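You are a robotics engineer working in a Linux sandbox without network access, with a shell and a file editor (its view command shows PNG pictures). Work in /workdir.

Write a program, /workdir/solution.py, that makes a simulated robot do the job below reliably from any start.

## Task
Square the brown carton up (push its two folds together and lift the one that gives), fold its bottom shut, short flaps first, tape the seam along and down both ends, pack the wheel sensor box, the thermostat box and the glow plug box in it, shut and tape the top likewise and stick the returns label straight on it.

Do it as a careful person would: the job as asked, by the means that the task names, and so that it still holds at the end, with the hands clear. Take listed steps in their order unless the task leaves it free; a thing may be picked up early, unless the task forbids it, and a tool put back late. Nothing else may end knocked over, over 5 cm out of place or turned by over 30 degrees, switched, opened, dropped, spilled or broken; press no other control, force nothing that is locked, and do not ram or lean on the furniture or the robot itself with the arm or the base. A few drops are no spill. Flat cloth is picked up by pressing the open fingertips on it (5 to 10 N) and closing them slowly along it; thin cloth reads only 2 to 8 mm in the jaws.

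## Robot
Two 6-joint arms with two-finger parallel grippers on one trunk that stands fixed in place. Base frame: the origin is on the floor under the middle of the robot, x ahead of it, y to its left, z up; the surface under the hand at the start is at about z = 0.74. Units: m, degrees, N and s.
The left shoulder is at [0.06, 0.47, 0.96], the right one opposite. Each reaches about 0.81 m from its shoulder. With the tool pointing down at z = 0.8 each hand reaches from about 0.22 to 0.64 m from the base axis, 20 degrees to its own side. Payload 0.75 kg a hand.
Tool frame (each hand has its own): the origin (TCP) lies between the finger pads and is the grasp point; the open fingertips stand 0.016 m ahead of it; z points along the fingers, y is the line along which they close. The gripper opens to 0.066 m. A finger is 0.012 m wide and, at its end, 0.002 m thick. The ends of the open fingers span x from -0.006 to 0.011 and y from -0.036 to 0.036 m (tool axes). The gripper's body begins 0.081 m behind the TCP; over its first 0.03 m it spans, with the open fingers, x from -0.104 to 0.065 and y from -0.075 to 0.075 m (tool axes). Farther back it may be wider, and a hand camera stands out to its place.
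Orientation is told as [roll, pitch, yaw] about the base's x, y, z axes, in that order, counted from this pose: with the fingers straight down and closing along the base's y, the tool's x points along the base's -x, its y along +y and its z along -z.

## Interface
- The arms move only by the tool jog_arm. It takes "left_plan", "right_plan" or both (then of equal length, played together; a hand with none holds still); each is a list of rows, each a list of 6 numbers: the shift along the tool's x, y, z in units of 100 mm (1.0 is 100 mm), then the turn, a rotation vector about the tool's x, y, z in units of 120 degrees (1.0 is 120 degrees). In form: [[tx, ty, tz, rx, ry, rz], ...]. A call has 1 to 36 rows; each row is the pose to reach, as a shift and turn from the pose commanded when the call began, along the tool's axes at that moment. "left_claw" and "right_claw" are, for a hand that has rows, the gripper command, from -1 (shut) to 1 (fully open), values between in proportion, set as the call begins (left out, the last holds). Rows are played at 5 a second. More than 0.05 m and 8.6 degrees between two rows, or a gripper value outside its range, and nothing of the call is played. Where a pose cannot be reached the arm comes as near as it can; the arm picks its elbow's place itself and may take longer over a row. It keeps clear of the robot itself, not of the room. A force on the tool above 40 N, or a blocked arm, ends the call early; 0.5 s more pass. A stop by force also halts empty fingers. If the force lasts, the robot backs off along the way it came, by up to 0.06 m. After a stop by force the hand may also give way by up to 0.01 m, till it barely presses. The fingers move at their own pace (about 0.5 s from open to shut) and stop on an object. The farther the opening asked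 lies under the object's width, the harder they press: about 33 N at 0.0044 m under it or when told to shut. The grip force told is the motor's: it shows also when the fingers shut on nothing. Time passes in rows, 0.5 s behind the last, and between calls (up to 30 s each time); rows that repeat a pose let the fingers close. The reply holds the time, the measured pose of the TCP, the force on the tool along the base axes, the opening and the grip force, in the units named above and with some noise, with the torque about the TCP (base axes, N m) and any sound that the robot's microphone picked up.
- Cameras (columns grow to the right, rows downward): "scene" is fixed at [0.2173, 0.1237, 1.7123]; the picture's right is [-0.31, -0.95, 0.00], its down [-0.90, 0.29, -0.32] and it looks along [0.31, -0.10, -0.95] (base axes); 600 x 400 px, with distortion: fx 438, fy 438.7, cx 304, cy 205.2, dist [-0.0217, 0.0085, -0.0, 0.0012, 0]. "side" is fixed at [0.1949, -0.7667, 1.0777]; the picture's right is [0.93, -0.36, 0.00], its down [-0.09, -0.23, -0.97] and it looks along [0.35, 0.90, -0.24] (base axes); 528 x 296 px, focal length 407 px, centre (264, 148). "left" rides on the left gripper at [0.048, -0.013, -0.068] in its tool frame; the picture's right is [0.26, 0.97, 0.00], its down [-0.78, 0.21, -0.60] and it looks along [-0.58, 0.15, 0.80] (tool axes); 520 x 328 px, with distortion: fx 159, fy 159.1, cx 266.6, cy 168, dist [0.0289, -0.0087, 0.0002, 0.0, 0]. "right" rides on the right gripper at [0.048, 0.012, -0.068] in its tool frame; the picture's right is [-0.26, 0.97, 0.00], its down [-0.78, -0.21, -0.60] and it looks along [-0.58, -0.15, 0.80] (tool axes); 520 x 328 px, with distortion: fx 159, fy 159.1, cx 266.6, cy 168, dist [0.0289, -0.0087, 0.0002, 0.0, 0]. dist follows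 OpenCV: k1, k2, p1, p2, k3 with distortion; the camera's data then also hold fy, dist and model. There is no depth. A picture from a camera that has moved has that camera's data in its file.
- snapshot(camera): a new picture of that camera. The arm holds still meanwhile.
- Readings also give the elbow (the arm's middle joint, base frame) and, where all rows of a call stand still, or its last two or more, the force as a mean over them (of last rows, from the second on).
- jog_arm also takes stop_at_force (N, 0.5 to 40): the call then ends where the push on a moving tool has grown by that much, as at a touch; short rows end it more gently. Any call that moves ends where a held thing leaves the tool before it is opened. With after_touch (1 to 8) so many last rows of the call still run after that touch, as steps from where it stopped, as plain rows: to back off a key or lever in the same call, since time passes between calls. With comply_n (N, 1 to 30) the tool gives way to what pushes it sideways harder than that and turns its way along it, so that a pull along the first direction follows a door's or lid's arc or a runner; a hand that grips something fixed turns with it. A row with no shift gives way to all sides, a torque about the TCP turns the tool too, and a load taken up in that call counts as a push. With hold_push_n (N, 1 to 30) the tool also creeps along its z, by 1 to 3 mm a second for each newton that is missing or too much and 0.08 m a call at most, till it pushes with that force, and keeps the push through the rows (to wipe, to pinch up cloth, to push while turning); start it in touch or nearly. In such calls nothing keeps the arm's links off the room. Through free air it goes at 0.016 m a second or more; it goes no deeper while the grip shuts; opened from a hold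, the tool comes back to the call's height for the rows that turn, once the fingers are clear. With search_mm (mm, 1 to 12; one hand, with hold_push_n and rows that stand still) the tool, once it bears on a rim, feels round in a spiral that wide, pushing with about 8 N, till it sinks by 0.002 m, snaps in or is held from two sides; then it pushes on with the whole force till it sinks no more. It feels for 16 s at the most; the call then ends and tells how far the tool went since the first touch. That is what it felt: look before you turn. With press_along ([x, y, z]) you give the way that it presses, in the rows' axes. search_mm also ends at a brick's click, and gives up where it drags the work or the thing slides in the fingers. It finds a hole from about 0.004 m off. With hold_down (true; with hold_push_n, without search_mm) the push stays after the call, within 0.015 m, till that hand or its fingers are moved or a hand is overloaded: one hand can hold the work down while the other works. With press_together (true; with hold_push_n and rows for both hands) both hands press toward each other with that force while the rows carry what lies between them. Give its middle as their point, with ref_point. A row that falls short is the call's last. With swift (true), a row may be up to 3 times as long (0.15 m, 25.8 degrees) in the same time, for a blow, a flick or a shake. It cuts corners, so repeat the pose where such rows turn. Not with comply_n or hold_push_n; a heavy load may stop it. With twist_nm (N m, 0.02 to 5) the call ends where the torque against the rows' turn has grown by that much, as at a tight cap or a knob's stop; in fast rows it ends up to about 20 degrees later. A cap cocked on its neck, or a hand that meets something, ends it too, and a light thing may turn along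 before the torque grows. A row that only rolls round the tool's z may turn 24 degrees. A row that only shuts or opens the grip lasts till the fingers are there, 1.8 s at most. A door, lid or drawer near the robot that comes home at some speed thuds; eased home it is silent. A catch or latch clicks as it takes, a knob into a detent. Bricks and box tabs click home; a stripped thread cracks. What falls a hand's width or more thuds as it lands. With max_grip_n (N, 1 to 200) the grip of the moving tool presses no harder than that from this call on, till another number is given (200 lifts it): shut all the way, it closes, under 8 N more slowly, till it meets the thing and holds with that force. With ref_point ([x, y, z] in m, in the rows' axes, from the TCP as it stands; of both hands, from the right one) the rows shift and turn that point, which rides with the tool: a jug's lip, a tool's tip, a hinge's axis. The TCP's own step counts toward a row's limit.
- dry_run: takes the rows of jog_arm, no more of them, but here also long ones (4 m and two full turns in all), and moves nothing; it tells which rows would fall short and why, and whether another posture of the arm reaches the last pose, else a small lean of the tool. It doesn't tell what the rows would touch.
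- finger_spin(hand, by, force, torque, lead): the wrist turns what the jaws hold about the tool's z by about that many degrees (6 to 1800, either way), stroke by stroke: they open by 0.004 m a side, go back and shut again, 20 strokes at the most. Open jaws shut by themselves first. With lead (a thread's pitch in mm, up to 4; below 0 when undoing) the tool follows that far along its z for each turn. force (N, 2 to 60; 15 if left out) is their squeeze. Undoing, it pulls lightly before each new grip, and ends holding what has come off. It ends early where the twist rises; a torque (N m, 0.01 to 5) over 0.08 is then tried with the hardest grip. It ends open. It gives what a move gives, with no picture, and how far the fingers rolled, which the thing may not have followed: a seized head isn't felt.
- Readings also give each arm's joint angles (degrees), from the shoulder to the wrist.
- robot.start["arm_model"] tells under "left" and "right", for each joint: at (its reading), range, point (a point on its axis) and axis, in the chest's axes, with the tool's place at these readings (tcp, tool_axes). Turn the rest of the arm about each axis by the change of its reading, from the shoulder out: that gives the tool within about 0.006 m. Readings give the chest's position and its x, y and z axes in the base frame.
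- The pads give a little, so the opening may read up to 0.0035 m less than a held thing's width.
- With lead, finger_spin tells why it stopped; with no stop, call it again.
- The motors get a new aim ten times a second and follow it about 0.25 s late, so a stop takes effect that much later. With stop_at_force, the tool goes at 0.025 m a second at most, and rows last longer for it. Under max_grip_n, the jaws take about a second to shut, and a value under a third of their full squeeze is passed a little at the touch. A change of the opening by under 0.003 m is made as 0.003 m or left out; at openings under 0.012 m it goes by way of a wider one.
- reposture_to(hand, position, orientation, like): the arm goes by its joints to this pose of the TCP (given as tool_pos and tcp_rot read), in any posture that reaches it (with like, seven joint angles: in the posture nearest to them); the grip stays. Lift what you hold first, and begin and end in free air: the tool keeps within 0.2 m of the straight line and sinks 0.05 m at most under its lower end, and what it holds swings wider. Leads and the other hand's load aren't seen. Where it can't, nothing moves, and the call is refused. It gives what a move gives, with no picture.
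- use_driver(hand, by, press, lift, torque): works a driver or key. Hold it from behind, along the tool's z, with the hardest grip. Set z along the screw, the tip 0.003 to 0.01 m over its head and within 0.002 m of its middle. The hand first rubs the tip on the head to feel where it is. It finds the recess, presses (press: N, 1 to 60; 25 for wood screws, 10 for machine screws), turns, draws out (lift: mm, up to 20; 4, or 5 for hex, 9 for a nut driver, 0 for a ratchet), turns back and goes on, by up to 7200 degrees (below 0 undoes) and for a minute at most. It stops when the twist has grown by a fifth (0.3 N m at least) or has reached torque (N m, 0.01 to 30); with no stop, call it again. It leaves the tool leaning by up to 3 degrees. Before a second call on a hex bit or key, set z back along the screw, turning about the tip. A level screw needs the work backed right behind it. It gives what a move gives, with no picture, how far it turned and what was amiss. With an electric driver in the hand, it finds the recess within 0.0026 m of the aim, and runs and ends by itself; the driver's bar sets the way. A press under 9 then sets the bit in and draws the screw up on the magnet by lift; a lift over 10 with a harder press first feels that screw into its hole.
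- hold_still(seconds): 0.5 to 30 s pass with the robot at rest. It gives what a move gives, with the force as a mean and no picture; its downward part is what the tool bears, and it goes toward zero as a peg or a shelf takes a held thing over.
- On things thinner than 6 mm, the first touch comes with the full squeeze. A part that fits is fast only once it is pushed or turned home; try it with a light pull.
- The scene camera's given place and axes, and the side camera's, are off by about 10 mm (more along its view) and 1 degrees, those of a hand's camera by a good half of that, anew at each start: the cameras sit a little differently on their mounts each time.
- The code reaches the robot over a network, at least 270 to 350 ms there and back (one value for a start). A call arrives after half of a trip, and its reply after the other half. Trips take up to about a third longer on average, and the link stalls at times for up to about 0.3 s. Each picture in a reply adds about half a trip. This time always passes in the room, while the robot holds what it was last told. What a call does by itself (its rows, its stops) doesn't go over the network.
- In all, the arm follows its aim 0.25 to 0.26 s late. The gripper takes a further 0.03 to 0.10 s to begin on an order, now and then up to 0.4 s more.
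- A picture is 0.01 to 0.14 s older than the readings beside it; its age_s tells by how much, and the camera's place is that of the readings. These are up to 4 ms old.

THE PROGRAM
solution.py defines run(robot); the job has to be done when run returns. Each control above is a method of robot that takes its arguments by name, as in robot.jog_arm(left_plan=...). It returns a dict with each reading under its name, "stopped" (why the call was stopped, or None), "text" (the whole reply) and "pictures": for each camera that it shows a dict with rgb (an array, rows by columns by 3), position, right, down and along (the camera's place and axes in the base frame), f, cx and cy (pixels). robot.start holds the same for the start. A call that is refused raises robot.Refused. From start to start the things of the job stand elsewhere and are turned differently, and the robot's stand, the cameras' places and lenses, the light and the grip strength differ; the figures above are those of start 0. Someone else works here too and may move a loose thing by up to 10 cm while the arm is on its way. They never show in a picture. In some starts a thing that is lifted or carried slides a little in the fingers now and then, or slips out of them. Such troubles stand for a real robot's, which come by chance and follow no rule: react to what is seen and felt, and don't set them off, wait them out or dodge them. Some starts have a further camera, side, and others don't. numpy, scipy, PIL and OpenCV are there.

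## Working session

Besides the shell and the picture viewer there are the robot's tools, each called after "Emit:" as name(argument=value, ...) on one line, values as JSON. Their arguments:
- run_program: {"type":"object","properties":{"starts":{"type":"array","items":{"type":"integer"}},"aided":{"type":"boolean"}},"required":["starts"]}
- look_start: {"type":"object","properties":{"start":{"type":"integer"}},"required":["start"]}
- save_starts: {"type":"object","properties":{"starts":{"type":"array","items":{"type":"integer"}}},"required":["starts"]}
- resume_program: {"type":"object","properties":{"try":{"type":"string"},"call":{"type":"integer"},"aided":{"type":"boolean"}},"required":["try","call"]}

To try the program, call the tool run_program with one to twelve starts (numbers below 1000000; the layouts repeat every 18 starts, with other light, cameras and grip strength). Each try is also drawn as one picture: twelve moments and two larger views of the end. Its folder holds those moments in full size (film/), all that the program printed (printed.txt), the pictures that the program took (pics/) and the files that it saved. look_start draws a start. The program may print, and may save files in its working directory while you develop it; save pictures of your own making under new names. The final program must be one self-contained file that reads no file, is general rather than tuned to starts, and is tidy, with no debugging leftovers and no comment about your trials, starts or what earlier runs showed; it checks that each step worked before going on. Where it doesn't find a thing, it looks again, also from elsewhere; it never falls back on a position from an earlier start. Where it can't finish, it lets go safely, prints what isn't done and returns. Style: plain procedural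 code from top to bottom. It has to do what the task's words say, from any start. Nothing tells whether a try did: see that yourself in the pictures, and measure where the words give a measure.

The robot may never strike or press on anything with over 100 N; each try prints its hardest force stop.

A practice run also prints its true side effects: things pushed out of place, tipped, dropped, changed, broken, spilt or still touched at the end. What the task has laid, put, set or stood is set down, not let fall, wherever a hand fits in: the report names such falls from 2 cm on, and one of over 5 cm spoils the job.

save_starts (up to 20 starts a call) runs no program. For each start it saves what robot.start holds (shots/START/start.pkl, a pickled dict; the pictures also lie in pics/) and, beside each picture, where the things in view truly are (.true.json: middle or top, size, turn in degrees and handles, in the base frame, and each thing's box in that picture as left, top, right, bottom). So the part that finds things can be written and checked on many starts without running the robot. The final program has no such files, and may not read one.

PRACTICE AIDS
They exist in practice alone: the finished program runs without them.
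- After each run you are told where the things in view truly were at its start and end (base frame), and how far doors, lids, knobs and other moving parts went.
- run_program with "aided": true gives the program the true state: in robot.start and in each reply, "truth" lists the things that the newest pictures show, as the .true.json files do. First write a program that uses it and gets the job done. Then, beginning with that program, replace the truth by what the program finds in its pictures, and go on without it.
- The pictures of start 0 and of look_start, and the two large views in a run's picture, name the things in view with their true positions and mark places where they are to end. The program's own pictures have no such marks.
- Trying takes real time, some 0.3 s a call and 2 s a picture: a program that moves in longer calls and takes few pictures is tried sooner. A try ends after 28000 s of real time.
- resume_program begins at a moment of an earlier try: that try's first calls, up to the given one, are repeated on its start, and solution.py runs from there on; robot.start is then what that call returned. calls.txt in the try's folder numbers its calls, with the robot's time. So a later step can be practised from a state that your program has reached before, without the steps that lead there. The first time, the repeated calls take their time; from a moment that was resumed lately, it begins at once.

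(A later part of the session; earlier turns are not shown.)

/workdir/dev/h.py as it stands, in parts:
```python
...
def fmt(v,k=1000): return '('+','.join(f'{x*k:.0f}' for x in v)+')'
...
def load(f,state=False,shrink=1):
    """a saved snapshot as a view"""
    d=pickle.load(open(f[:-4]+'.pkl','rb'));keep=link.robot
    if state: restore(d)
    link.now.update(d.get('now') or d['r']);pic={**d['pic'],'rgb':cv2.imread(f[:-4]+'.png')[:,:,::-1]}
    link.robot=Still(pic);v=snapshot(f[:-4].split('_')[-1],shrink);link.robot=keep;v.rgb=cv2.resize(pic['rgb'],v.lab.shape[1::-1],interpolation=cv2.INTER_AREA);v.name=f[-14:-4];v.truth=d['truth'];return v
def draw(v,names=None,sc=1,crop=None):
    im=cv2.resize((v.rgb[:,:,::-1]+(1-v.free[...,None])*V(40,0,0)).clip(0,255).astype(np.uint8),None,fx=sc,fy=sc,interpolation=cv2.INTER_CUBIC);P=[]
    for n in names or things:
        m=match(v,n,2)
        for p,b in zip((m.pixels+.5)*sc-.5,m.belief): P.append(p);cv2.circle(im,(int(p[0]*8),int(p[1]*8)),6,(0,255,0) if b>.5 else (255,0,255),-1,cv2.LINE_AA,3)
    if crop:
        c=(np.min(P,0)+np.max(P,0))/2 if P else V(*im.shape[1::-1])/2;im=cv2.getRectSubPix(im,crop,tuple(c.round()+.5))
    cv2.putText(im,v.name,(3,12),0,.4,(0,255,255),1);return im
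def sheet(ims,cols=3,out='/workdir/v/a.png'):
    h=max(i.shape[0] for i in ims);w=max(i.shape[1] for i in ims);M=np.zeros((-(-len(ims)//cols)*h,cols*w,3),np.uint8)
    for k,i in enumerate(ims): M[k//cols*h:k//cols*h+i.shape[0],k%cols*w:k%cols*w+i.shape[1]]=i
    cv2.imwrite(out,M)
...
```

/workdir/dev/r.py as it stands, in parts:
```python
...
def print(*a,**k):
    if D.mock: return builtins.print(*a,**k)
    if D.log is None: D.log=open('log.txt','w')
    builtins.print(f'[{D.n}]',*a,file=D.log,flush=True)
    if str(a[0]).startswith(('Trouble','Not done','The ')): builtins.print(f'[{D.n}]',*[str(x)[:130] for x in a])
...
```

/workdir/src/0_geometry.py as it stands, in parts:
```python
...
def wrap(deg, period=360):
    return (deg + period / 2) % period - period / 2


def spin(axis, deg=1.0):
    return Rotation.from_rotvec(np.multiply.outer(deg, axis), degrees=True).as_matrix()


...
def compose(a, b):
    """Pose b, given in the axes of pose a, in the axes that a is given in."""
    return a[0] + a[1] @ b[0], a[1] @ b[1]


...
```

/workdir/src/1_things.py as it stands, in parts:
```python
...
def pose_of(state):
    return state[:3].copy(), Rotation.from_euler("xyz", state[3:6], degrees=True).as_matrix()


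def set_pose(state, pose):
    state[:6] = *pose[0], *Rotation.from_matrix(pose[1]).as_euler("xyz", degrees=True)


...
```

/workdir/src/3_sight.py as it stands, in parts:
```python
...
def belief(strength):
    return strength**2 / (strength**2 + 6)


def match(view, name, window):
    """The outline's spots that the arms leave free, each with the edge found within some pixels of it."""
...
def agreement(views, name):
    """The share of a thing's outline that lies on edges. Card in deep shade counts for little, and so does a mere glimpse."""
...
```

```bash
cd /workdir && cat dev/lg.sh; dev/lg.sh 113_start261 345 440 . | cut -c1-230
```

```text
#!/bin/bash
# lg.sh RUN_startN FROM TO [all]: compact log between two calls
for f in /workdir/runs/$1*/log.txt; do echo "# $f" | sed 's/.workdir.runs.//'; awk -v a=${2:-0} -v b=${3:-9999} '{n=substr($1,2)+0; if(n>=a&&n<=b)print}' $f | grep -E "${4:-^\[[0-9]+\] [a-zA-Z=]|^\[[0-9]+\]    [0-9 ]|heard|stopped}" | grep -v "Not done\|rip$" | sed 's/ 0\/0\/0\/0//g; s/ [?0]\/[?0]\/[?0]\/[?0]//g; s/ [?90]*\/[?90]*\/[?90]*\/[?90]*\( \|$\)/\1/g; s/  */ /g; s/ | true (?,?,?) ? ? ? ?/ |/; s/ [0-9]s$//; s/look //; s/ box//' | cut -c1-190; done
# 113_start261/log.txt
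[345] . pack:223>put_in:199>approach:122>travel:361>swing:183 lF=(-9,11,-6) o=45.4
[347] carton sl 0.72 (437,-48,792) 0 360 37 88 1/1/-2/1 | true (436,-48,792) 0 360 37 88 1/1/-1/-1
[348] in hand glow plug (-0,0,2) (-0,1,-0) true-est (-2,-1,1) yaw -0 tilt 1
[349] . pack:223>put_in:202 lF=(2,-2,2) o=45.4
[350] . pack:223>put_in:203 lF=(-2,0,4) o=45.4
[351] . pack:223>put_in:208>set_jaws:368 lF=(1,-2,9) o=51.2
[352] . pack:223>put_in:209 lF=(2,-2,-2) o=52.3
[353] . pack:224>look_inside:123>set_jaws:368 lF=(-2,3,-5) o=66.0
[354] . pack:224>look_inside:123>travel:361>swing:183 lF=(10,-12,2) o=66.0
[356] carton sl 0.69 (436,-46,792) 0 360 36 88 1/1/-1/1 | true (436,-46,792) 0 360 36 88 1/1/-1/-1
[356] wheel sensor l 0.69 (404,-95,765) 126 | true-est (-4,-3,-1) yaw 0 tilt 3
[356] thermostat l 0.68 (479,-5,767) 126 | true-est (-2,-1,-2) yaw -0 tilt 3
[356] glow plug l 0.83 (436,-48,761) 127 | true-est (-3,-1,-0) yaw 0 tilt 0
[356] inside (-55,-21)/(-59,-20,-1) (58,7)/(57,8,-2) (-1,-2)/(-3,-1,-0) (-29,31)
[356] == cp 9 t=963
[357] . centre_boxes:179>work_inside:140>rest:396>travel:361>swing:183 lF=(6,-2,2) o=66.0
[358] . centre_boxes:179>work_inside:140>rest:396>travel:361>swing:183 lF=(7,-1,2) o=66.0
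[359] . centre_boxes:179>work_inside:142>set_jaws:368 rF=(0,-1,0) o=0.0
[360] . centre_boxes:179>work_inside:142>travel:361>swing:183 rF=(-8,-9,-4) o=0.0
[361] . centre_boxes:179>work_inside:143 rF=(-2,-1,2) o=0.0
[362] . centre_boxes:179>work_inside:144 rF=(10,11,-3) o=0.0
[363] . centre_boxes:179>work_inside:144 rF=(10,10,-2) o=0.0
[364] . centre_boxes:179>work_inside:145 rF=(9,9,1) o=0.0
[365] . centre_boxes:179>work_inside:146>look_inside:121>rest:396>travel:361>swing:183 rF=(5,1,3) o=0.0
[366] . centre_boxes:179>work_inside:146>look_inside:123>travel:361>swing:183 lF=(-6,6,-2) o=66.0
[367] . centre_boxes:179>work_inside:146>look_inside:123>travel:361>swing:183 lF=(-8,9,-2) o=66.0
[369] carton sl 0.75 (424,-45,792) 0 360 35 88 1/1/-1/1 | true (422,-46,792) 0 360 35 88 1/1/-1/-1
[369] wheel sensor l 0.76 (387,-86,765) 126 | true-est (-4,-3,-1) yaw 1 tilt 3
[369] thermostat l 0.73 (467,-6,767) 125 | true-est (-2,-0,-2) yaw -0 tilt 3
[369] glow plug l 0.83 (424,-46,761) 125 | true-est (-4,-2,-0) yaw 0 tilt 0
[369] inside (-54,-13)/(-57,-13,-1) (58,7)/(58,7,-2) (-1,-1)/(-3,-1,-0) (-27,30)
[370] . centre_boxes:179>work_inside:140>rest:396>travel:361>swing:183 lF=(7,-2,2) o=66.0
[371] . centre_boxes:179>work_inside:140>rest:396>travel:361>swing:183 lF=(5,-1,2) o=66.0
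[372] . centre_boxes:179>work_inside:142>travel:361>swing:183 rF=(-7,-9,-4) o=0.0
[373] . centre_boxes:179>work_inside:143 rF=(1,2,3) o=0.0
[374] . centre_boxes:179>work_inside:144 rF=(10,10,-1) o=0.0
[375] . centre_boxes:179>work_inside:144 rF=(10,11,-2) o=0.0
[376] . centre_boxes:179>work_inside:145 rF=(9,10,2) o=0.0
[377] . centre_boxes:179>work_inside:146>look_inside:121>rest:396>travel:361>swing:183 rF=(6,0,3) o=0.0
[378] . centre_boxes:179>work_inside:146>look_inside:123>travel:361>swing:183 lF=(-7,6,-3) o=66.0
[379] . centre_boxes:179>work_inside:146>look_inside:123>travel:361>swing:183 lF=(-6,8,-2) o=66.0
[381] carton sl 0.76 (413,-45,792) 0 360 33 88 2/1/-1/0 | true (412,-46,792) 0 360 34 88 1/1/-1/-1
[381] wheel sensor l 0.75 (376,-87,765) 125 | true-est (-4,-2,-1) yaw 1 tilt 3
[381] thermostat l 0.74 (458,-8,767) 123 | true-est (-2,0,-2) yaw 1 tilt 3
[381] glow plug l 0.83 (413,-47,761) 124 | true-est (-3,-1,-0) yaw 0 tilt 0
[381] inside (-54,-14)/(-56,-14,-1) (57,6)/(58,8,-2) (-1,-2)/(-2,-0,-0) (-27,30)
[382] . centre_boxes:179>work_inside:140>rest:396>travel:361>swing:183 lF=(7,-2,3) o=66.0
[383] . centre_boxes:179>work_inside:140>rest:396>travel:361>swing:183 lF=(4,-0,2) o=66.0
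[384] . centre_boxes:179>work_inside:142>travel:361>swing:183 rF=(-7,-9,-3) o=0.0
[385] . centre_boxes:179>work_inside:143 rF=(0,0,3) o=0.0
[386] . centre_boxes:179>work_inside:144 rF=(8,9,-3) o=0.0
[387] . centre_boxes:179>work_inside:144 rF=(10,11,-3) o=0.0
[388] . centre_boxes:179>work_inside:145 rF=(8,8,1) o=0.0
[389] . centre_boxes:179>work_inside:146>look_inside:121>rest:396>travel:361>swing:183 rF=(4,1,2) o=0.0
[390] . centre_boxes:179>work_inside:146>look_inside:123>travel:361>swing:183 lF=(-7,6,-2) o=66.0
[391] . centre_boxes:179>work_inside:146>look_inside:123>travel:361>swing:183 lF=(-6,10,-4) o=66.0
[393] carton sl 0.73 (404,-44,792) 0 360 31 87 1/0/-1/0 | true (402,-44,792) 0 360 31 88 1/1/-1/-1
[393] wheel sensor l 0.76 (365,-81,765) 122 | true-est (-5,-3,-1) yaw 1 tilt 3
[393] thermostat l 0.72 (450,-8,767) 121 | true-est (-2,-0,-2) yaw -1 tilt 3
[393] glow plug l 0.82 (403,-45,761) 121 | true-est (-3,-1,-0) yaw -1 tilt 0
[393] inside (-53,-12)/(-57,-13,-1) (58,7)/(58,7,-2) (-1,-1)/(-3,-1,-0) (-26,30)
[393] raised at centre_boxes:182
[393] == cp t393 t=1121
[397] state (404,-44,792) 0 360 31 87 1/0/-1/0 | true (402,-44,792) 0 360 31 88 1/1/-1/-1
[397] Trouble while centring thees: a box lies in the way of the short flaps.
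[398] . back_off:42
[399] . centre_boxes:172>look_inside:123>travel:361>swing:183 lF=(6,-11,2) o=66.0
[401] carton sl 0.73 (404,-43,792) 0 360 30 88 1/-1/-1/0 | true (402,-44,792) 0 360 31 88 1/1/-1/-1
[401] wheel sensor l 0.73 (365,-81,765) 122 | true-est (-5,-3,-1) yaw 1 tilt 3
[401] thermostat l 0.70 (451,-8,767) 120 | true-est (-3,0,-2) yaw 0 tilt 3
[401] glow plug l 0.83 (404,-45,761) 121 | true-est (-4,-1,-0) yaw -1 tilt 0
[401] inside (-53,-14)/(-57,-13,-1) (58,6)/(58,7,-2) (-1,-2)/(-3,-1,-0) (-26,30)
[402] . centre_boxes:179>work_inside:140>rest:396>travel:361>swing:183 lF=(7,-2,2) o=66.0
[403] . centre_boxes:179>work_inside:140>rest:396>travel:361>swing:183 lF=(6,-1,2) o=66.0
[404] . centre_boxes:179>work_inside:142>travel:361>swing:183 rF=(-6,-8,-4) o=0.0
[405] . centre_boxes:179>work_inside:143 rF=(1,2,2) o=0.0
[406] . centre_boxes:179>work_inside:144 rF=(9,11,-3) o=0.0
[407] . centre_boxes:179>work_inside:144 rF=(8,11,-2) o=0.0
[408] . centre_boxes:179>work_inside:145 rF=(7,9,2) o=0.0
[409] . centre_boxes:179>work_inside:146>look_inside:121>rest:396>travel:361>swing:183 rF=(6,2,3) o=0.0
[410] . centre_boxes:179>work_inside:146>look_inside:123>travel:361>swing:183 lF=(-7,6,-2) o=66.0
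[411] . centre_boxes:179>work_inside:146>look_inside:123>travel:361>swing:183 lF=(-6,9,-2) o=66.0
[413] carton sl 0.77 (393,-40,792) 0 360 28 88 1/-1/-1/0 | true (391,-40,792) 0 360 28 88 1/1/-1/-1
[413] wheel sensor l 0.74 (353,-76,765) 120 | true-est (-5,-2,-1) yaw 1 tilt 3
[413] thermostat l 0.71 (441,-7,767) 117 | true-est (-2,0,-2) yaw 1 tilt 3
[413] glow plug l 0.83 (393,-41,761) 118 | true-est (-4,-2,-0) yaw 0 tilt 0
[413] inside (-52,-13)/(-56,-13,-1) (58,6)/(58,7,-2) (-1,-1)/(-3,-1,-0) (-25,30)
[414] . centre_boxes:179>work_inside:140>rest:396>travel:361>swing:183 lF=(6,-2,2) o=66.0
[415] . centre_boxes:179>work_inside:140>rest:396>travel:361>swing:183 lF=(6,-0,2) o=66.0
[416] . centre_boxes:179>work_inside:142>travel:361>swing:183 rF=(-5,-8,-3) o=0.0
[417] . centre_boxes:179>work_inside:143 rF=(1,1,2) o=0.0
[418] . centre_boxes:179>work_inside:144 rF=(9,11,-3) o=0.0
[419] . centre_boxes:179>work_inside:144 rF=(7,7,-2) o=0.0
[420] . centre_boxes:179>work_inside:145 rF=(7,8,1) o=0.0
[421] . centre_boxes:179>work_inside:146>look_inside:121>rest:396>travel:361>swing:183 rF=(5,1,4) o=0.0
[422] . centre_boxes:179>work_inside:146>look_inside:123>travel:361>swing:183 lF=(-7,9,-1) o=66.0
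[424] carton sl 0.76 (382,-36,792) 0 360 27 89 1/0/-2/0 | true (380,-36,792) 0 360 27 88 1/1/-1/-1
[424] wheel sensor l 0.77 (340,-71,765) 119 | true-est (-4,-2,-1) yaw 1 tilt 3
[424] thermostat l 0.77 (430,-4,767) 117 | true-est (-3,1,-2) yaw -0 tilt 3
[424] glow plug l 0.83 (382,-37,761) 117 | true-est (-4,-1,-0) yaw 0 tilt 0
[424] inside (-53,-12)/(-56,-14,-1) (57,7)/(57,8,-2) (-1,-1)/(-2,-2,-0) (-25,30)
[425] . centre_boxes:179>work_inside:140>rest:396>travel:361>swing:183 lF=(6,-2,2) o=66.0
[426] . centre_boxes:179>work_inside:142>travel:361>swing:183 rF=(-6,-8,-2) o=0.0
[427] . centre_boxes:179>work_inside:143 rF=(2,2,2) o=0.0
[428] . centre_boxes:179>work_inside:144 rF=(7,10,-2) o=0.0
[429] . centre_boxes:179>work_inside:144 rF=(7,10,-3) o=0.0
[430] . centre_boxes:179>work_inside:145 rF=(6,10,0) o=0.0
[431] . centre_boxes:179>work_inside:146>look_inside:121>rest:396>travel:361>swing:183 rF=(4,0,3) o=0.0
[432] . centre_boxes:179>work_inside:146>look_inside:123>travel:361>swing:183 lF=(-6,8,-1) o=66.0
[434] carton sl 0.74 (368,-30,792) 0 360 30 89 1/0/-1/0 | true (365,-30,792) 0 360 30 88 1/1/-1/-1
[434] wheel sensor l 0.72 (327,-68,765) 123 | true-est (-4,-2,-1) yaw 1 tilt 3
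[434] thermostat l 0.73 (414,4,767) 120 | true-est (-3,1,-2) yaw 0 tilt 3
[434] glow plug l 0.83 (367,-32,761) 120 | true-est (-3,-0,-0) yaw 0 tilt 0
[434] inside (-54,-13)/(-56,-14,-1) (56,6)/(58,7,-2) (-2,-1)/(-2,-1,-0) (-26,29)
[434] raised at centre_boxes:182
[434] == cp t434 t=1268
[438] state (368,-30,792) 0 360 30 89 1/0/-1/0 | true (365,-30,792) 0 360 30 88 1/1/-1/-1
[438] Trouble while centring thees: a box lies in the way of the short flaps.
[439] . back_off:42
[440] . centre_boxes:172>look_inside:123>travel:361>swing:183 lF=(6,-10,2) o=66.0
```

```bash
cd /workdir && dev/lg.sh 113_start261 255 345 "inside \(|in hand|Trouble|spread|true-est.*tilt [1-9]" | grep -v "travel\|set_jaws" | cut -c1-200; echo; for r in runs/113_*; do echo $r $(grep "inside (" $r/log.txt | sed 's/inside //; s/\/([^)]*)//g' | head -6| tr '\n' ' '); done
```

```text
# 113_start261/log.txt
[271] in hand wheel sensor (12,0,-9) (0,1,0) true-est (10,-12,-7) yaw 0 tilt 17
[279] wheel sensor l 0.67 (415,-80,774) -52 | true-est (-0,-0,-10) yaw -0 tilt 3
[279] wheel sensor l 0.82 (418,-78,765) 128 | true-est (-3,-2,-1) yaw 0 tilt 3
[279] inside (-31,-14)/(-34,-13,-1) 
[293] Trouble while packing the thermostat: stopped in row 4 (left hand): the held thing left the tool; the commanded pose is now the measured one.
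[315] in hand thermostat (1,1,4) (-0,0,-0) true-est (-4,-1,2) yaw 1 tilt 16
[322] thermostat l 0.65 (467,-21,777) -50 | true-est (-3,-2,-12) yaw -1 tilt 3
[322] wheel sensor l 0.82 (418,-78,765) 128 | true-est (-3,-2,-1) yaw 0 tilt 3
[322] thermostat l 0.69 (468,-21,767) 128 | true-est (-4,-2,-2) yaw 1 tilt 3
[322] inside (-31,-14)/(-34,-13,-1) (43,2)/(40,2,-2) (-4,14)
[327] wheel sensor l 0.82 (418,-78,765) 128 | true-est (-3,-2,-1) yaw 0 tilt 3
[327] thermostat l 0.69 (467,-21,767) 128 | true-est (-3,-2,-2) yaw 1 tilt 3
[327] inside (-31,-14)/(-34,-13,-1) (43,1)/(40,2,-2) (-4,14)
[330] . pack:220>spread_boxes:159>work_inside:143 lF=(1,-3,4) o=0.0
[331] . pack:220>spread_boxes:159>work_inside:144 lF=(-8,12,2) o=0.0
[332] . pack:220>spread_boxes:159>work_inside:144 lF=(7,-11,-5) o=0.0
[333] . pack:220>spread_boxes:159>work_inside:145 lF=(8,-12,2) o=0.0
[337] wheel sensor l 0.68 (405,-98,765) 126 | true-est (-4,-1,-1) yaw 1 tilt 3
[337] thermostat l 0.69 (480,-10,767) 124 | true-est (-4,-1,-1) yaw -2 tilt 3
[337] inside (-56,-21)/(-58,-19,-1) (56,5)/(54,6,-1) (-30,27)

runs/113_start1010 [312] (-35,5) [335] (-41,3) (37,2) (-14,9) [340] (-40,2) (38,1) (-13,10) [350] (-58,-0) (55,-4) (-31,26)
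runs/113_start258 [284] (-35,8) [303] (-39,7) (41,2) (-11,12) [308] (-39,7) (41,3) (-11,12) [318] (-59,4) (53,5) (-32,22) [328] (-59,4) (54,5) (-33,26) [354] (-51,4) (52,5) (-3,1) (-25,24)
runs/113_start261 [279] (-31,-14) [322] (-31,-14) (43,2) (-4,14) [327] (-31,-14) (43,1) (-4,14) [337] (-56,-21) (56,5) (-30,27) [356] (-55,-21) (58,7) (-1,-2) (-29,31) [369] (-54,-13) (58,7) (-1,-1) (-27,30)
runs/113_start263 [308] (-36,8) [327] (-36,8) (39,4) (-9,11) [332] (-36,7) (37,4) (-9,5) [342] (-58,2) (54,5) (-32,21) [352] (-58,1) (56,4) (-32,28) [371] (-58,1) (57,4) (-1,-0) (-32,29)
runs/113_start268 [396] (-33,6) [419] (-33,6) (43,3) (-7,14) [424] (-34,6) (42,3) (-8,14) [434] (-57,-2) (53,6) (-31,21) [444] (-57,-3) (55,5) (-31,26) [464] (-53,-4) (55,5) (0,2) (-25,27)
runs/113_start270 [284] (-35,4) [317] (-36,3) (40,1) (-9,12) [322] (-36,4) (40,1) (-10,11) [332] (-59,-3) (55,1) (-33,25)
runs/113_start273 [309] (-36,10) [331] (-36,9) (37,3) (-9,9) [336] (-37,9) (37,2) (-10,9) [346] (-56,4) (56,-0) (-30,27) [366] (-53,3) (54,0) (-1,3) (-26,26)
runs/113_start276 [281] (-37,7) [300] (-40,5) (38,1) (-13,9) [305] (-40,6) (37,1) (-13,9) [315] (-58,3) (50,7) (-32,18) [325] (-58,3) (52,6) (-32,21) [335] (-58,3) (55,5) (-32,26)
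runs/113_start277 [283] (-33,5) [302] (-33,4) (41,1) (-7,13) [307] (-33,4) (41,1) (-7,12) [317] (-58,-6) (55,-2) (-31,24) [340] (-53,-6) (56,-1) (-1,-7) (-26,28) [352] (-54,2) (56,-1) (-1,-8) (-26,28)
runs/113_start278 [284] (-37,1) [303] (-38,1) (40,2) (-11,11) [308] (-38,1) (41,2) (-12,13) [318] (-56,-3) (56,2) (-30,27) [337] (-53,-4) (55,3) (-1,2) (-27,27)
runs/113_start281 [310] (-35,10) [329] (-36,9) (37,1) (-9,9) [334] (-35,9) (37,1) (-9,9) [344] (-59,3) (54,-2) (-32,24) [363] (-55,3) (53,-1) (-2,-0) (-28,25)
runs/113_start284 [292] (-40,9) [315] (-41,9) (37,1) (-14,8) [320] (-40,10) (37,2) (-14,9) [330] (-61,3) (50,-0) (-34,22) [353] (-56,2) (51,-3) (-3,-2) (-29,23)
```

```bash
cd /workdir && dev/lg.sh 113_start270 320 356 . | cut -c1-200; dev/lg.sh 113_start1010 335 386 . | cut -c1-200
```

```text
# 113_start270/log.txt
[320] . pack:220>spread_boxes:151>look_inside:123>travel:361>swing:183 lF=(-6,9,-3) o=65.1
[322] carton sl 0.84 (431,-55,792) 0 360 37 88 1/0/-1/-1 | true (436,-56,792) 0 360 37 88 1/1/-1/-1
[322] wheel sensor l 0.83 (400,-75,765) 127 | true-est (4,-0,-0) yaw 0 tilt 0
[322] thermostat l 0.79 (462,-30,767) 129 | true-est (4,-1,-0) yaw 0 tilt 0
[322] inside (-36,4)/(-37,4,-0) (40,1)/(39,2,-0) (-10,11)
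[323] . pack:220>spread_boxes:159>work_inside:142>set_jaws:368 lF=(-4,6,-1) o=0.0
[324] . pack:220>spread_boxes:159>work_inside:142>travel:361>swing:183 lF=(-2,2,-5) o=0.0
[325] . pack:220>spread_boxes:159>work_inside:143 lF=(2,-2,4) o=0.0
[326] . pack:220>spread_boxes:159>work_inside:144 lF=(7,-13,-4) o=0.0
[327] . pack:220>spread_boxes:159>work_inside:144 lF=(8,-12,-5) o=0.0
[328] . pack:220>spread_boxes:159>work_inside:145 lF=(8,-11,-0) o=0.0
[329] . pack:220>spread_boxes:159>work_inside:146>look_inside:123>set_jaws:368 lF=(8,-10,3) o=65.7
[330] . pack:220>spread_boxes:159>work_inside:146>look_inside:123>travel:361>swing:183 lF=(-3,7,-1) o=65.7
[332] carton sl 0.85 (432,-54,792) 0 360 37 88 1/0/-1/-2 | true (437,-55,792) 0 360 37 88 1/1/-1/-1
[332] wheel sensor l 0.69 (387,-92,765) 127 | true-est (5,-1,-0) yaw -0 tilt 0
[332] thermostat l 0.81 (475,-20,767) 123 | true-est (5,-1,-0) yaw 0 tilt 0
[332] inside (-59,-3)/(-59,-3,-0) (55,1)/(55,1,-0) (-33,25)
[333] . pack:221>take_box:89>set_jaws:368 lF=(1,0,2) o=61.6
[334] . pack:221>take_box:89>travel:361>swing:183 lF=(-4,3,4) o=61.6
[335] . pack:221>take_box:89>travel:361>swing:180
[336] . pack:221>take_box:89>travel:361>swing:183 lF=(1,0,1) o=61.6
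[338] glow plug sl 0.80 (620,316,754) 57 | true-est (6,-1,0) yaw -0 tilt 0
[339] . pack:221>take_box:93 lF=(-6,2,2) o=61.6
[340] . pack:221>take_box:94>grip:374>set_jaws:368 lF=(-11,5,3) o=45.2
[341] . pack:221>take_box:96 lF=(0,-0,-5) o=45.2
[342] . pack:223>put_in:199>approach:122>travel:361>swing:183 lF=(7,-5,-9) o=45.2
[343] . pack:223>put_in:199>approach:122>travel:361>swing:180
[344] . pack:223>put_in:199>approach:122>travel:361>swing:183 lF=(5,-7,-2) o=45.2
[346] carton sl 0.82 (432,-54,792) 0 360 37 88 1/0/-2/-1 | true (437,-55,792) 0 360 37 88 1/1/-1/-1
[347] in hand glow plug (17,0,-16) (0,-0,-0) true-est (22,-15,-10) yaw 1 tilt 1
[347] raised at pack:223>put_in:202>posture_near:75
[347] == cp t347 t=885
[351] state (432,-54,792) 0 360 37 88 1/0/-2/-1 | true (437,-55,792) 0 360 37 88 1/1/-1/-1
[351] Trouble while packing the glow plug: a pose is out of the left hand's reach.
[352] . back_off:42
[352] NO POSTURE left -inf
[352] 1 out of reach (447,-70,900) 0.61
[352] raised at pack:223>put_in:199>approach:122
[352] == cp t352 t=893
[356] state (432,-54,792) 0 360 37 88 1/0/-2/-1 | true (437,-55,792) 0 360 37 88 1/1/-1/-1
[356] Trouble while packing the glow plug: the left hand has no room or reach for its work.
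# 113_start1010/log.txt
[335] carton sl 0.78 (438,-41,792) 0 360 37 89 2/2/1/0 | true (436,-43,792) 0 360 36 88 1/0/1/-1
[335] thermostat s 0.68 (472,-14,777) -53 | true-est (-4,-5,-12) yaw -1 tilt 3
[335] wheel sensor l 0.81 (403,-63,765) 128 | true-est (-1,-1,-0) yaw -1 tilt 0
[335] thermostat l 0.81 (467,-18,767) 126 | true-est (1,-1,-2) yaw -0 tilt 3
[335] inside (-41,3)/(-40,3,-0) (37,2)/(40,0,-2) (-14,9)
[335] == cp 8 t=857
[336] carton s 0.81 (439,-41,792) 0 360 37 89 3/1/0/0 | true (436,-43,792) 0 360 36 88 1/0/1/-1
[337] glow plug s 0.86 (649,337,754) 60 | true-est (1,-3,0) yaw -0 tilt 0
[338] . pack:220>spread_boxes:151>look_inside:123>travel:361>swing:183 lF=(2,-4,-3) o=65.2
[340] carton sl 0.81 (437,-41,792) 0 360 36 88 3/1/1/1 | true (436,-43,792) 0 360 36 88 1/0/1/-1
[340] wheel sensor l 0.82 (403,-63,765) 127 | true-est (-1,-1,-0) yaw -0 tilt 0
[340] thermostat l 0.81 (466,-18,767) 127 | true-est (2,-1,-2) yaw -1 tilt 3
[340] inside (-40,2)/(-40,3,-0) (38,1)/(40,0,-2) (-13,10)
[341] . pack:220>spread_boxes:159>work_inside:142>set_jaws:368 lF=(-0,1,-5) o=0.0
[342] . pack:220>spread_boxes:159>work_inside:142>travel:361>swing:183 lF=(4,-5,-0) o=0.0
[343] . pack:220>spread_boxes:159>work_inside:143 lF=(2,-2,2) o=0.0
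[344] . pack:220>spread_boxes:159>work_inside:144 lF=(8,-14,-4) o=0.0
[345] . pack:220>spread_boxes:159>work_inside:144 lF=(6,-9,-3) o=0.0
[346] . pack:220>spread_boxes:159>work_inside:145 lF=(8,-10,1) o=0.0
[347] . pack:220>spread_boxes:159>work_inside:146>look_inside:123>set_jaws:368 lF=(7,-10,1) o=66.0
[348] . pack:220>spread_boxes:159>work_inside:146>look_inside:123>travel:361>swing:183 lF=(6,-9,0) o=66.0
[350] carton sl 0.83 (438,-41,792) 0 360 36 88 3/1/0/1 | true (438,-42,792) 0 360 36 88 1/0/1/-1
[350] wheel sensor l 0.66 (391,-75,765) 125 | true-est (-0,-1,-0) yaw -1 tilt 0
[350] thermostat l 0.80 (485,-12,767) 125 | true-est (1,-1,-1) yaw -1 tilt 3
[350] inside (-58,-0)/(-58,-0,-0) (55,-4)/(56,-5,-1) (-31,26)
[351] . pack:221>take_box:89>set_jaws:368 lF=(4,-4,-2) o=62.0
[352] . pack:221>take_box:89>travel:361>swing:183 lF=(-6,2,5) o=62.0
[353] . pack:221>take_box:89>travel:361>swing:180
[354] . pack:221>take_box:89>travel:361>swing:183 lF=(-16,6,-0) o=62.0
[356] glow plug ls 0.86 (648,337,754) 60 | true-est (2,-3,0) yaw -0 tilt 0
[357] . pack:221>take_box:93 lF=(-12,4,3) o=62.0
[358] . pack:221>take_box:94>grip:374>set_jaws:368 lF=(-6,3,2) o=45.2
[359] . pack:221>take_box:96 lF=(-0,0,-6) o=45.2
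[360] . pack:223>put_in:199>approach:122>travel:361>swing:183 lF=(7,-4,-7) o=45.2
[361] . pack:223>put_in:199>approach:122>travel:361>swing:180
[362] . pack:223>put_in:199>approach:122>travel:361>swing:183 lF=(7,-11,-2) o=45.2
[364] carton sl 0.80 (438,-41,792) 0 360 37 88 3/1/0/1 | true (438,-42,792) 0 360 36 88 1/0/1/-1
[365] in hand glow plug (15,0,-14) (0,0,-0) true-est (15,-9,-5) yaw -0 tilt 1
[366] . pack:223>put_in:202 lF=(-1,2,0) o=45.2
[367] . pack:223>put_in:203 lF=(2,-6,13) o=45.2
[368] . pack:223>put_in:205 lF=(8,-11,-1) o=45.2
[368] raised at pack:223>put_in:206
[368] == cp t368 t=964
[372] state (438,-41,792) 0 360 37 88 3/1/0/1 | true (438,-42,792) 0 360 36 88 1/0/1/-1
[372] Trouble while packing the glow plug: the glow plug box does not get down to the carton's floor.
[373] . back_off:42
[374] . pack:223>put_in:199>approach:122>travel:361>swing:183 lF=(-10,13,-6) o=45.2
[376] carton sl 0.82 (438,-41,792) 0 360 37 88 3/1/0/1 | true (438,-42,792) 0 360 36 88 1/0/1/-1
[377] in hand glow plug (2,0,1) (0,2,0) true-est (17,-12,-5) yaw -1 tilt 1
[377] raised at pack:223>put_in:202>posture_near:75
[377] == cp t377 t=970
[381] state (438,-41,792) 0 360 37 88 3/1/0/1 | true (438,-42,792) 0 360 36 88 1/0/1/-1
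[381] Trouble while packing the glow plug: a pose is out of the left hand's reach.
[382] . back_off:42
[382] NO POSTURE left -inf
[382] 1 out of reach (452,-57,900) 0.609
[382] raised at pack:223>put_in:199>approach:122
[382] == cp t382 t=978
[386] state (438,-41,792) 0 360 37 88 3/1/0/1 | true (438,-42,792) 0 360 36 88 1/0/1/-1
[386] Trouble while packing the glow plug: the left hand has no room or reach for its work.
```

```bash
cd /workdir && cat > dev/lih.py <<'EOF'
exec(open('/workdir/dev/h.py').read())
ims=[]
for f,name in (('113_start261/s271','wheel sensor box'),('113_start270/s347','glow plug box'),('113_start1010/s365','glow plug box')):
    v=load(f'/workdir/runs/{f}_left.png',True,2)
    state=things[name].state;before=state.copy();found=[]
    ims.append(draw(v,[name],2))
    for slide,tilt in product((0,-.015,.015),(0,-10,10)):
        set_pose(state,compose((X*slide,spin(Y,tilt)),pose_of(before)))
        fit([v],[name],[(state,[0.01,0.0005,0.015,0.5,5,0.5])],(16,12,8,4,3))
        found.append((agreement([v],name),state.copy()));print(slide,tilt,round(found[-1][0],2),fmt(state[:3]-before[:3]),fmt(state[3:]-before[3:],1),len(match(v,name,2).belief),end=' | ')
    print()
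    state[:]=max(found,key=lambda p:p[0])[1];ims.append(draw(v,[name],2))
sheet(ims,2)
EOF
python3 dev/lih.py; grep -h "in hand [wtg][hl]" runs/113*/log.txt runs/099*/log.txt runs/098*/log.txt | sed 's/.*box//; s/yaw.*//' | tr '\n' ';'
```

```text
0 0 0.49 (-1,0,-4) (0,1,0) 113 | 0 -10 0.41 (2,0,7) (0,11,0) 120 | 0 10 0.47 (-3,0,-5) (-0,-8,-0) 116 | -0.015 0 0.33 (-13,0,4) (0,-8,-0) 142 | -0.015 -10 0.24 (-7,0,15) (-0,10,0) 38 | -0.015 10 0.36 (-15,0,3) (0,-11,0) 137 | 0.015 0 0.58 (12,0,-9) (0,1,0) 78 | 0.015 -10 0.42 (16,0,-6) (0,9,0) 81 | 0.015 10 0.56 (11,-0,-9) (-0,0,-0) 80 | 
0 0 0.57 (-0,0,-6) (0,-5,-0) 128 | 0 -10 0.57 (-1,0,-10) (0,5,0) 95 | 0 10 0.56 (-0,0,-6) (-0,-6,-0) 129 | -0.015 0 0.21 (-20,0,-2) (0,-0,0) 29 | -0.015 -10 0.22 (-21,0,-4) (0,9,0) 29 | -0.015 10 0.41 (-16,0,-1) (-0,-12,0) 32 | 0.015 0 0.61 (17,0,-16) (0,-0,-0) 84 | 0.015 -10 0.59 (21,0,-15) (0,3,0) 77 | 0.015 10 0.58 (15,0,-15) (-0,-1,-0) 90 | 
0 0 0.57 (1,0,-7) (-0,-3,-0) 115 | 0 -10 0.47 (3,0,7) (0,12,-0) 116 | 0 10 0.57 (1,0,-7) (-0,-3,-0) 116 | -0.015 0 0.29 (-17,0,-2) (-0,-0,-0) 125 | -0.015 -10 0.17 (-18,0,-2) (0,10,-0) 37 | -0.015 10 0.44 (-16,0,0) (-0,-10,0) 143 | 0.015 0 0.6 (15,0,-14) (0,0,-0) 86 | 0.015 -10 0.45 (11,0,3) (0,15,-0) 104 | 0.015 10 0.6 (13,0,-13) (-0,-1,-0) 88 | 
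 (1,0,-1) (0,-1,0)  true-est (2,1,1) ; (-1,0,-2) (0,-1,-0)  true-est (4,2,1) ; (15,0,-14) (0,0,-0)  true-est (15,-9,-5) ; (2,0,1) (0,2,0)  true-est (17,-12,-5) ; (-1,0,0) (-0,1,0)  true-est (-1,5,2) ; (-1,-0,2) (0,1,-0)  true-est (-3,5,2) ; (-0,0,-0) (-0,1,0)  true-est (-2,5,1) ; (12,0,-9) (0,1,0)  true-est (10,-12,-7) ; (1,1,4) (-0,0,-0)  true-est (-4,-1,2) ; (-0,0,2) (-0,1,-0)  true-est (-2,-1,1) ; (1,0,6) (-0,0,0)  true-est (-3,1,2) ; (-1,-0,3) (0,-1,-0)  true-est (-4,-1,1) ; (-1,0,-1) (-0,-1,-0)  true-est (-0,1,-1) ; (-1,0,-0) (-0,-0,-0)  true-est (-7,2,-1) ; (0,-1,2) (-0,0,0)  true-est (-10,2,1) ; (-0,-1,2) (0,1,0)  true-est (-9,1,1) ; (0,0,1) (-0,-0,0)  true-est (4,-2,-1) ; (-1,0,1) (-0,-0,0)  true-est (5,-1,-0) ; (17,0,-16) (0,-0,-0)  true-est (22,-15,-10) ; (0,-1,2) (0,-0,-0)  true-est (0,-3,2) ; (0,-1,3) (0,-0,0)  true-est (-1,-5,2) ; (0,0,2) (-0,-0,-0)  true-est (1,-4,2) ; (0,1,1) (-0,0,0)  true-est (-1,4,1) ; (-0,-1,1) (0,1,-0)  true-est (-2,5,1) ; (1,0,-1) (-0,1,0)  true-est (-1,5,1) ; (-1,0,-2) (-0,-1,-0)  true-est (-2,-4,-4) ; (-0,-0,2) (-0,0,-0)  true-est (-4,-3,0) ; (2,0,-4) (-0,-1,-0)  true-est (1,-7,-4) ; (-0,-0,-5) (-0,-7,0)  true-est (-4,-5,-4) ; (-0,-0,3) (-0,0,-0)  true-est (-2,-0,1) ; (-1,-1,3) (0,2,0)  true-est (-2,-2,3) ; (-0,-1,1) (0,1,-0)  true-est (-3,-1,2) ; (0,0,10) (-0,0,0)  true-est (-3,0,1) ; (-1,0,-0) (0,1,-0)  true-est (-1,0,-1) ; (-1,-1,2) (0,1,-0)  true-est (1,-2,1) ; (-1,1,-0) (-0,0,0)  true-est (3,-1,1) ; (-0,0,-0) (-0,-0,-0)  true-est (3,-1,-1) ; (4,0,7) (-0,-2,0)  true-est (-3,-1,1) ; (-1,-0,3) (0,-0,0)  true-est (-4,-1,2) ; (0,0,1) (-0,-1,-0)  true-est (-2,-0,1) ; (1,-1,2) (0,1,-0)  true-est (-0,2,4) ; (-0,1,1) (-0,1,-0)  true-est (1,2,2) ; (1,0,-2) (0,0,0)  true-est (3,3,1) ; (0,0,-1) (0,1,0)  true-est (3,3,0) ; (-0,-0,1) (-0,0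,0)  true-est (-0,-3,1) ; (1,0,6) (0,-1,0)  true-est (-0,-3,2) ; (4,-1,9) (0,2,0)  true-est (0,-4,2) ; (4,1,3) (-0,-2,0)  true-est (-2,2,-0) ; (0,-1,2) (-0,1,-0)  true-est (-4,1,2) ; (-0,1,1) (-0,1,0)  true-est (-3,2,2) ; (-0,0,-2) (-0,-3,-0)  true-est (1,4,-2) ; (-1,0,2) (0,0,0)  true-est (-2,5,2) ; (-0,0,-0) (-0,1,0)  true-est (-1,5,1) ; (1,0,5) (-0,-0,0)  true-est (-6,-3,-3) ; (-2,0,1) (-0,-0,-0)  true-est (-5,-2,-1) ; (-1,0,1) (0,1,-0)  true-est (-5,-3,-3) ; (0,-1,1) (0,1,-0)  true-est (1,-2,1) ; (3,0,3) (-360,0,0)  true-est (3,-2,0) ; (0,0,-2) (-0,-1,-0)  true-est (4,-2,-2) ; (2,-0,15) (0,2,-0)  true-est (-13,-6,3) ; (1,0,-7) (-0,-9,-0)  true-est (-4,-5,-6) ; (-2,-0,5) (0,2,-0)  true-est (-14,-7,2) ; (-0,-0,-0) (0,1,0)  true-est (-14,-8,2) ; (0,-0,-0) (0,-1,0)  true-est (-14,-7,2) ; (0,0,-1) (-0,-0,-0)  true-est (-6,2,-1) ; (3,1,8) (-0,-2,0)  true-est (-8,1,1) ; (-1,0,-0) (-0,0,-0)  true-est (-6,1,-1) ; (0,1,1) (-0,1,0)  true-est (4,3,1) ; (0,1,0) (0,3,0)  true-est (5,4,2) ; (-1,0,-1) (-0,0,-0)  true-est (5,3,0) ; (1,0,1) (-0,0,-0)  true-est (0,-3,2) ; (-1,-1,2) (0,1,-0)  true-est (-1,-4,2) ; (1,0,0) (-0,0,-0)  true-est (1,-4,1) ; (3,-0,8) (-0,6,0)  true-est (-12,-2,7) ; (4,0,5) (-0,-0,0)  true-est (-10,-1,2) ; (-1,0,-2) (-0,0,-0)  true-est (-8,0,2) ; (1,0,-2) (0,0,-0)  true-est (1,4,-1) ; (-1,0,0) (-0,-0,0)  true-est (-2,4,0) ; (1,0,-1) (360,1,-0)  true-est (-1,3,1) ; (-0,1,-1) (-0,-0,-0)  true-est (-3,-3,-2) ; (-1,0,3) (-0,0,0)  true-est (-4,-3,1) ; (12,0,1) (-0,-3,0)  true-est (0,-8,-3) ; (0,-1,2) (0,-0,-0)  true-est (-2,-1,2) ; (-0,-1,2) (-0,-4,-0)  true-est (-2,-1,-1) ; (0,-0,2) (0,1,0)  true-est (-1,-1,2) ; (3,0,5) (-0,-0,0)  true-est (-4,2,0) ; (-1,0,1) (-0,1,0)  true-est (-5,1,1) ; (2,0,0) (-0,-0,-0)  true-est (-4,1,1) ; (0,1,1) (360,1,0)  true-est (-3,0,2)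 ; (-1,-0,3) (-0,1,-0)  true-est (-4,1,2) ; (0,1,2) (-0,1,0)  true-est (-2,0,1) ; (-1,0,2) (-0,0,0)  true-est (0,-2,1) ; (-0,0,-1) (0,-0,-0)  true-est (3,-1,-0) ; (0,0,-2) (-0,-1,-0)  true-est (4,-1,-2) ; (-1,1,0) (-0,0,0)  true-est (-2,-0,0) ; (0,1,2) (-0,-0,0)  true-est (-3,-0,2) ; (-0,-0,5) (0,2,0)  true-est (-5,-1,3) ;
```

View /workdir/v/a.png

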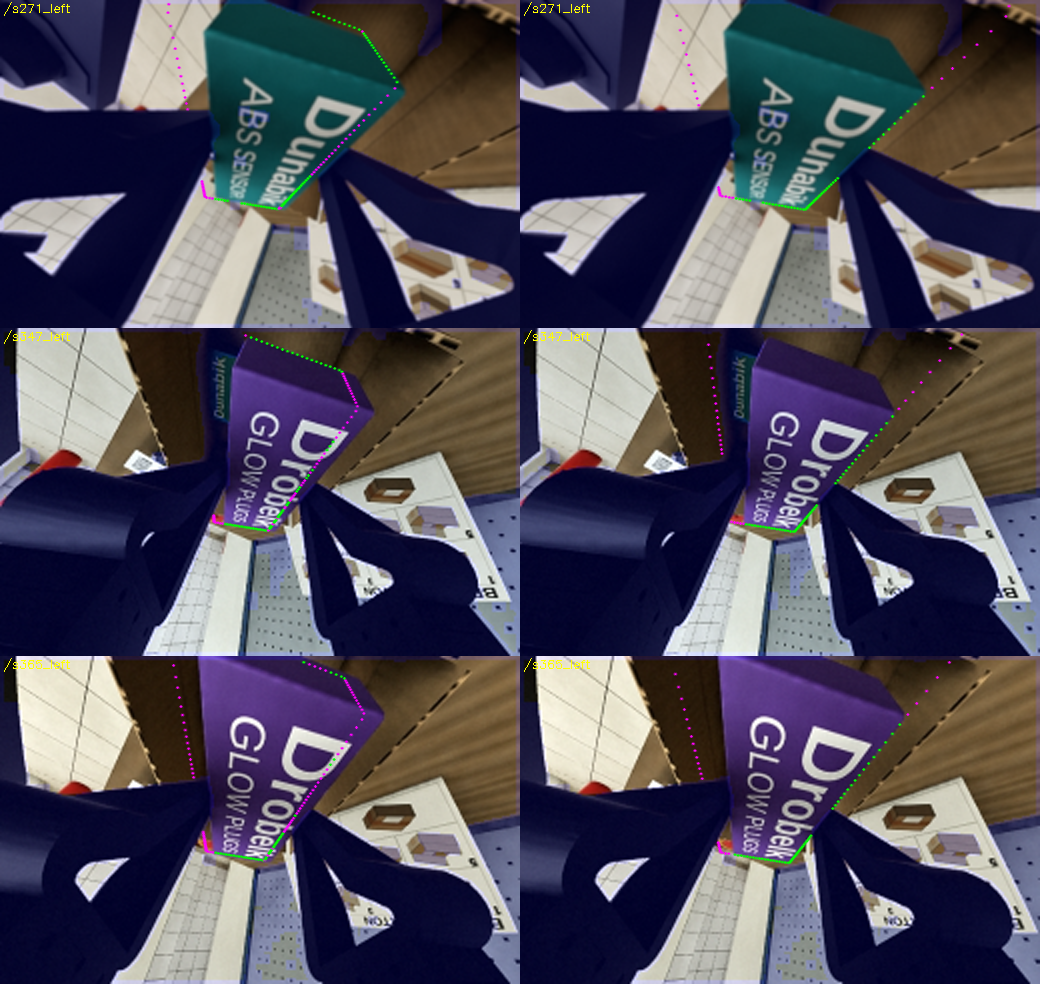

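```bash
cd /workdir && cat > dev/lih.py <<'EOF'
exec(open('/workdir/dev/h.py').read())
import re
L=[]
for f in sorted(glob.glob('/workdir/runs/113*/log.txt')+glob.glob('/workdir/runs/09[689]*/log.txt')):
    for m in re.finditer(r'\[(\d+)\] in hand (.* box)',open(f).read()): L.append((f[:-7]+f's{int(m[1]):03d}_left.png',m[2]))
def one(a):
    f,name=a
    v=load(f,True,2)
    state=things[name].state;b0=state.copy();p,R=pose_of(state)
    # centred
    ax=R[:,1]*np.sign(R[1,1]);R=spin(np.degrees(np.cross(ax,Y)))@R;set_pose(state,(p*[1,0,1],R))
    before=state.copy();found=[]
    for slide,tilt in product((0,-.015,.015),(0,-10,10)):
        set_pose(state,compose((X*slide,spin(Y,tilt)),pose_of(before)))
        fit([v],[name],[(state,[0.01,0.002,0.015,0.5,5,0.5])],(16,12,8,4,3))
        found.append((agreement([v],name),state.copy(),match(v,name,2).belief.sum()))
    best=max(found,key=lambda p:p[0]);s=best[1]
    others=[p for p in found if norm(p[1][:3]-s[:3])>.007]
    o=max(others,key=lambda p:p[0]) if others else (0,s,0)
    return f"{f[14:-9]:22s}{name[0]} y0={b0[1]*1000:.0f} {best[0]:.2f} {best[2]:.0f} {fmt(s[:3]-before[:3])} {wrap(s[4]-before[4]):.0f} | {o[0]:.2f} {o[2]:.0f} {fmt(o[1][:3]-before[:3])}",best[0]-o[0],s[:3]-before[:3],b0[1]
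from multiprocessing import Pool
with Pool(2) as P: R=P.map(one,L)
print(len(R));d=np.array([r[2] for r in R]);print('mean',fmt(d.mean(0),1e4),'sd',fmt(d.std(0),1e4),'y0 sd',np.std([r[3] for r in R]),np.corrcoef(d[:,1],[r[3] for r in R])[0,1])
for r in R:
    if r[1]<.12 or norm(r[2])>.007: print(r[0])
EOF
OMP_NUM_THREADS=1 python3 dev/lih.py
```

```text
120
mean (1,2,22) sd (21,6,26) y0 sd 0.0017686783312096355 -0.27367357309622176
096_start204/s321     t y0=2 0.40 60 (-0,-1,-2) -1 | 0.34 37 (11,-0,-11)
096_start206/s294     t y0=1 0.93 143 (2,-0,9) -0 | 0.08 3 (-18,0,3)
096_start209/s343     t y0=0 0.54 82 (-0,1,0) 1 | 0.48 21 (-22,0,9)
098_start235/s296     t y0=-2 0.43 64 (1,1,-1) 0 | 0.35 48 (3,-1,-8)
098_start237/s318     t y0=1 0.41 61 (-1,-2,-4) -4 | 0.34 41 (9,-0,-9)
098_start241/s329     g y0=1 0.84 81 (11,1,1) -3 | 0.59 26 (-10,0,14)
099_start209/s299     w y0=0 0.93 121 (4,1,7) -2 | 0.51 20 (-8,0,10)
099_start209/s321     t y0=1 0.45 69 (-0,-0,0) 0 | 0.42 39 (14,-1,-8)
099_start255/s297     t y0=0 0.53 81 (2,0,4) -0 | 0.51 21 (-20,-0,12)
099_start255/s340     g y0=-0 0.92 113 (4,-1,8) 2 | 0.54 25 (-11,-1,14)
099_start267/s311     w y0=3 0.84 35 (2,-0,13) -0 | 0.55 22 (-11,-0,13)
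099_start268/s356     t y0=0 0.92 133 (3,1,8) -3 | 0.33 15 (-9,1,13)
113_start1010/s377    g y0=-4 0.92 104 (-14,1,14) 1 | 0.70 52 (2,1,6)
113_start263/s363     g y0=-2 0.81 30 (-1,0,1) 1 | 0.69 81 (7,0,-1)
113_start281/s322     t y0=0 0.83 33 (0,1,10) 1 | 0.29 38 (10,2,-5)
```

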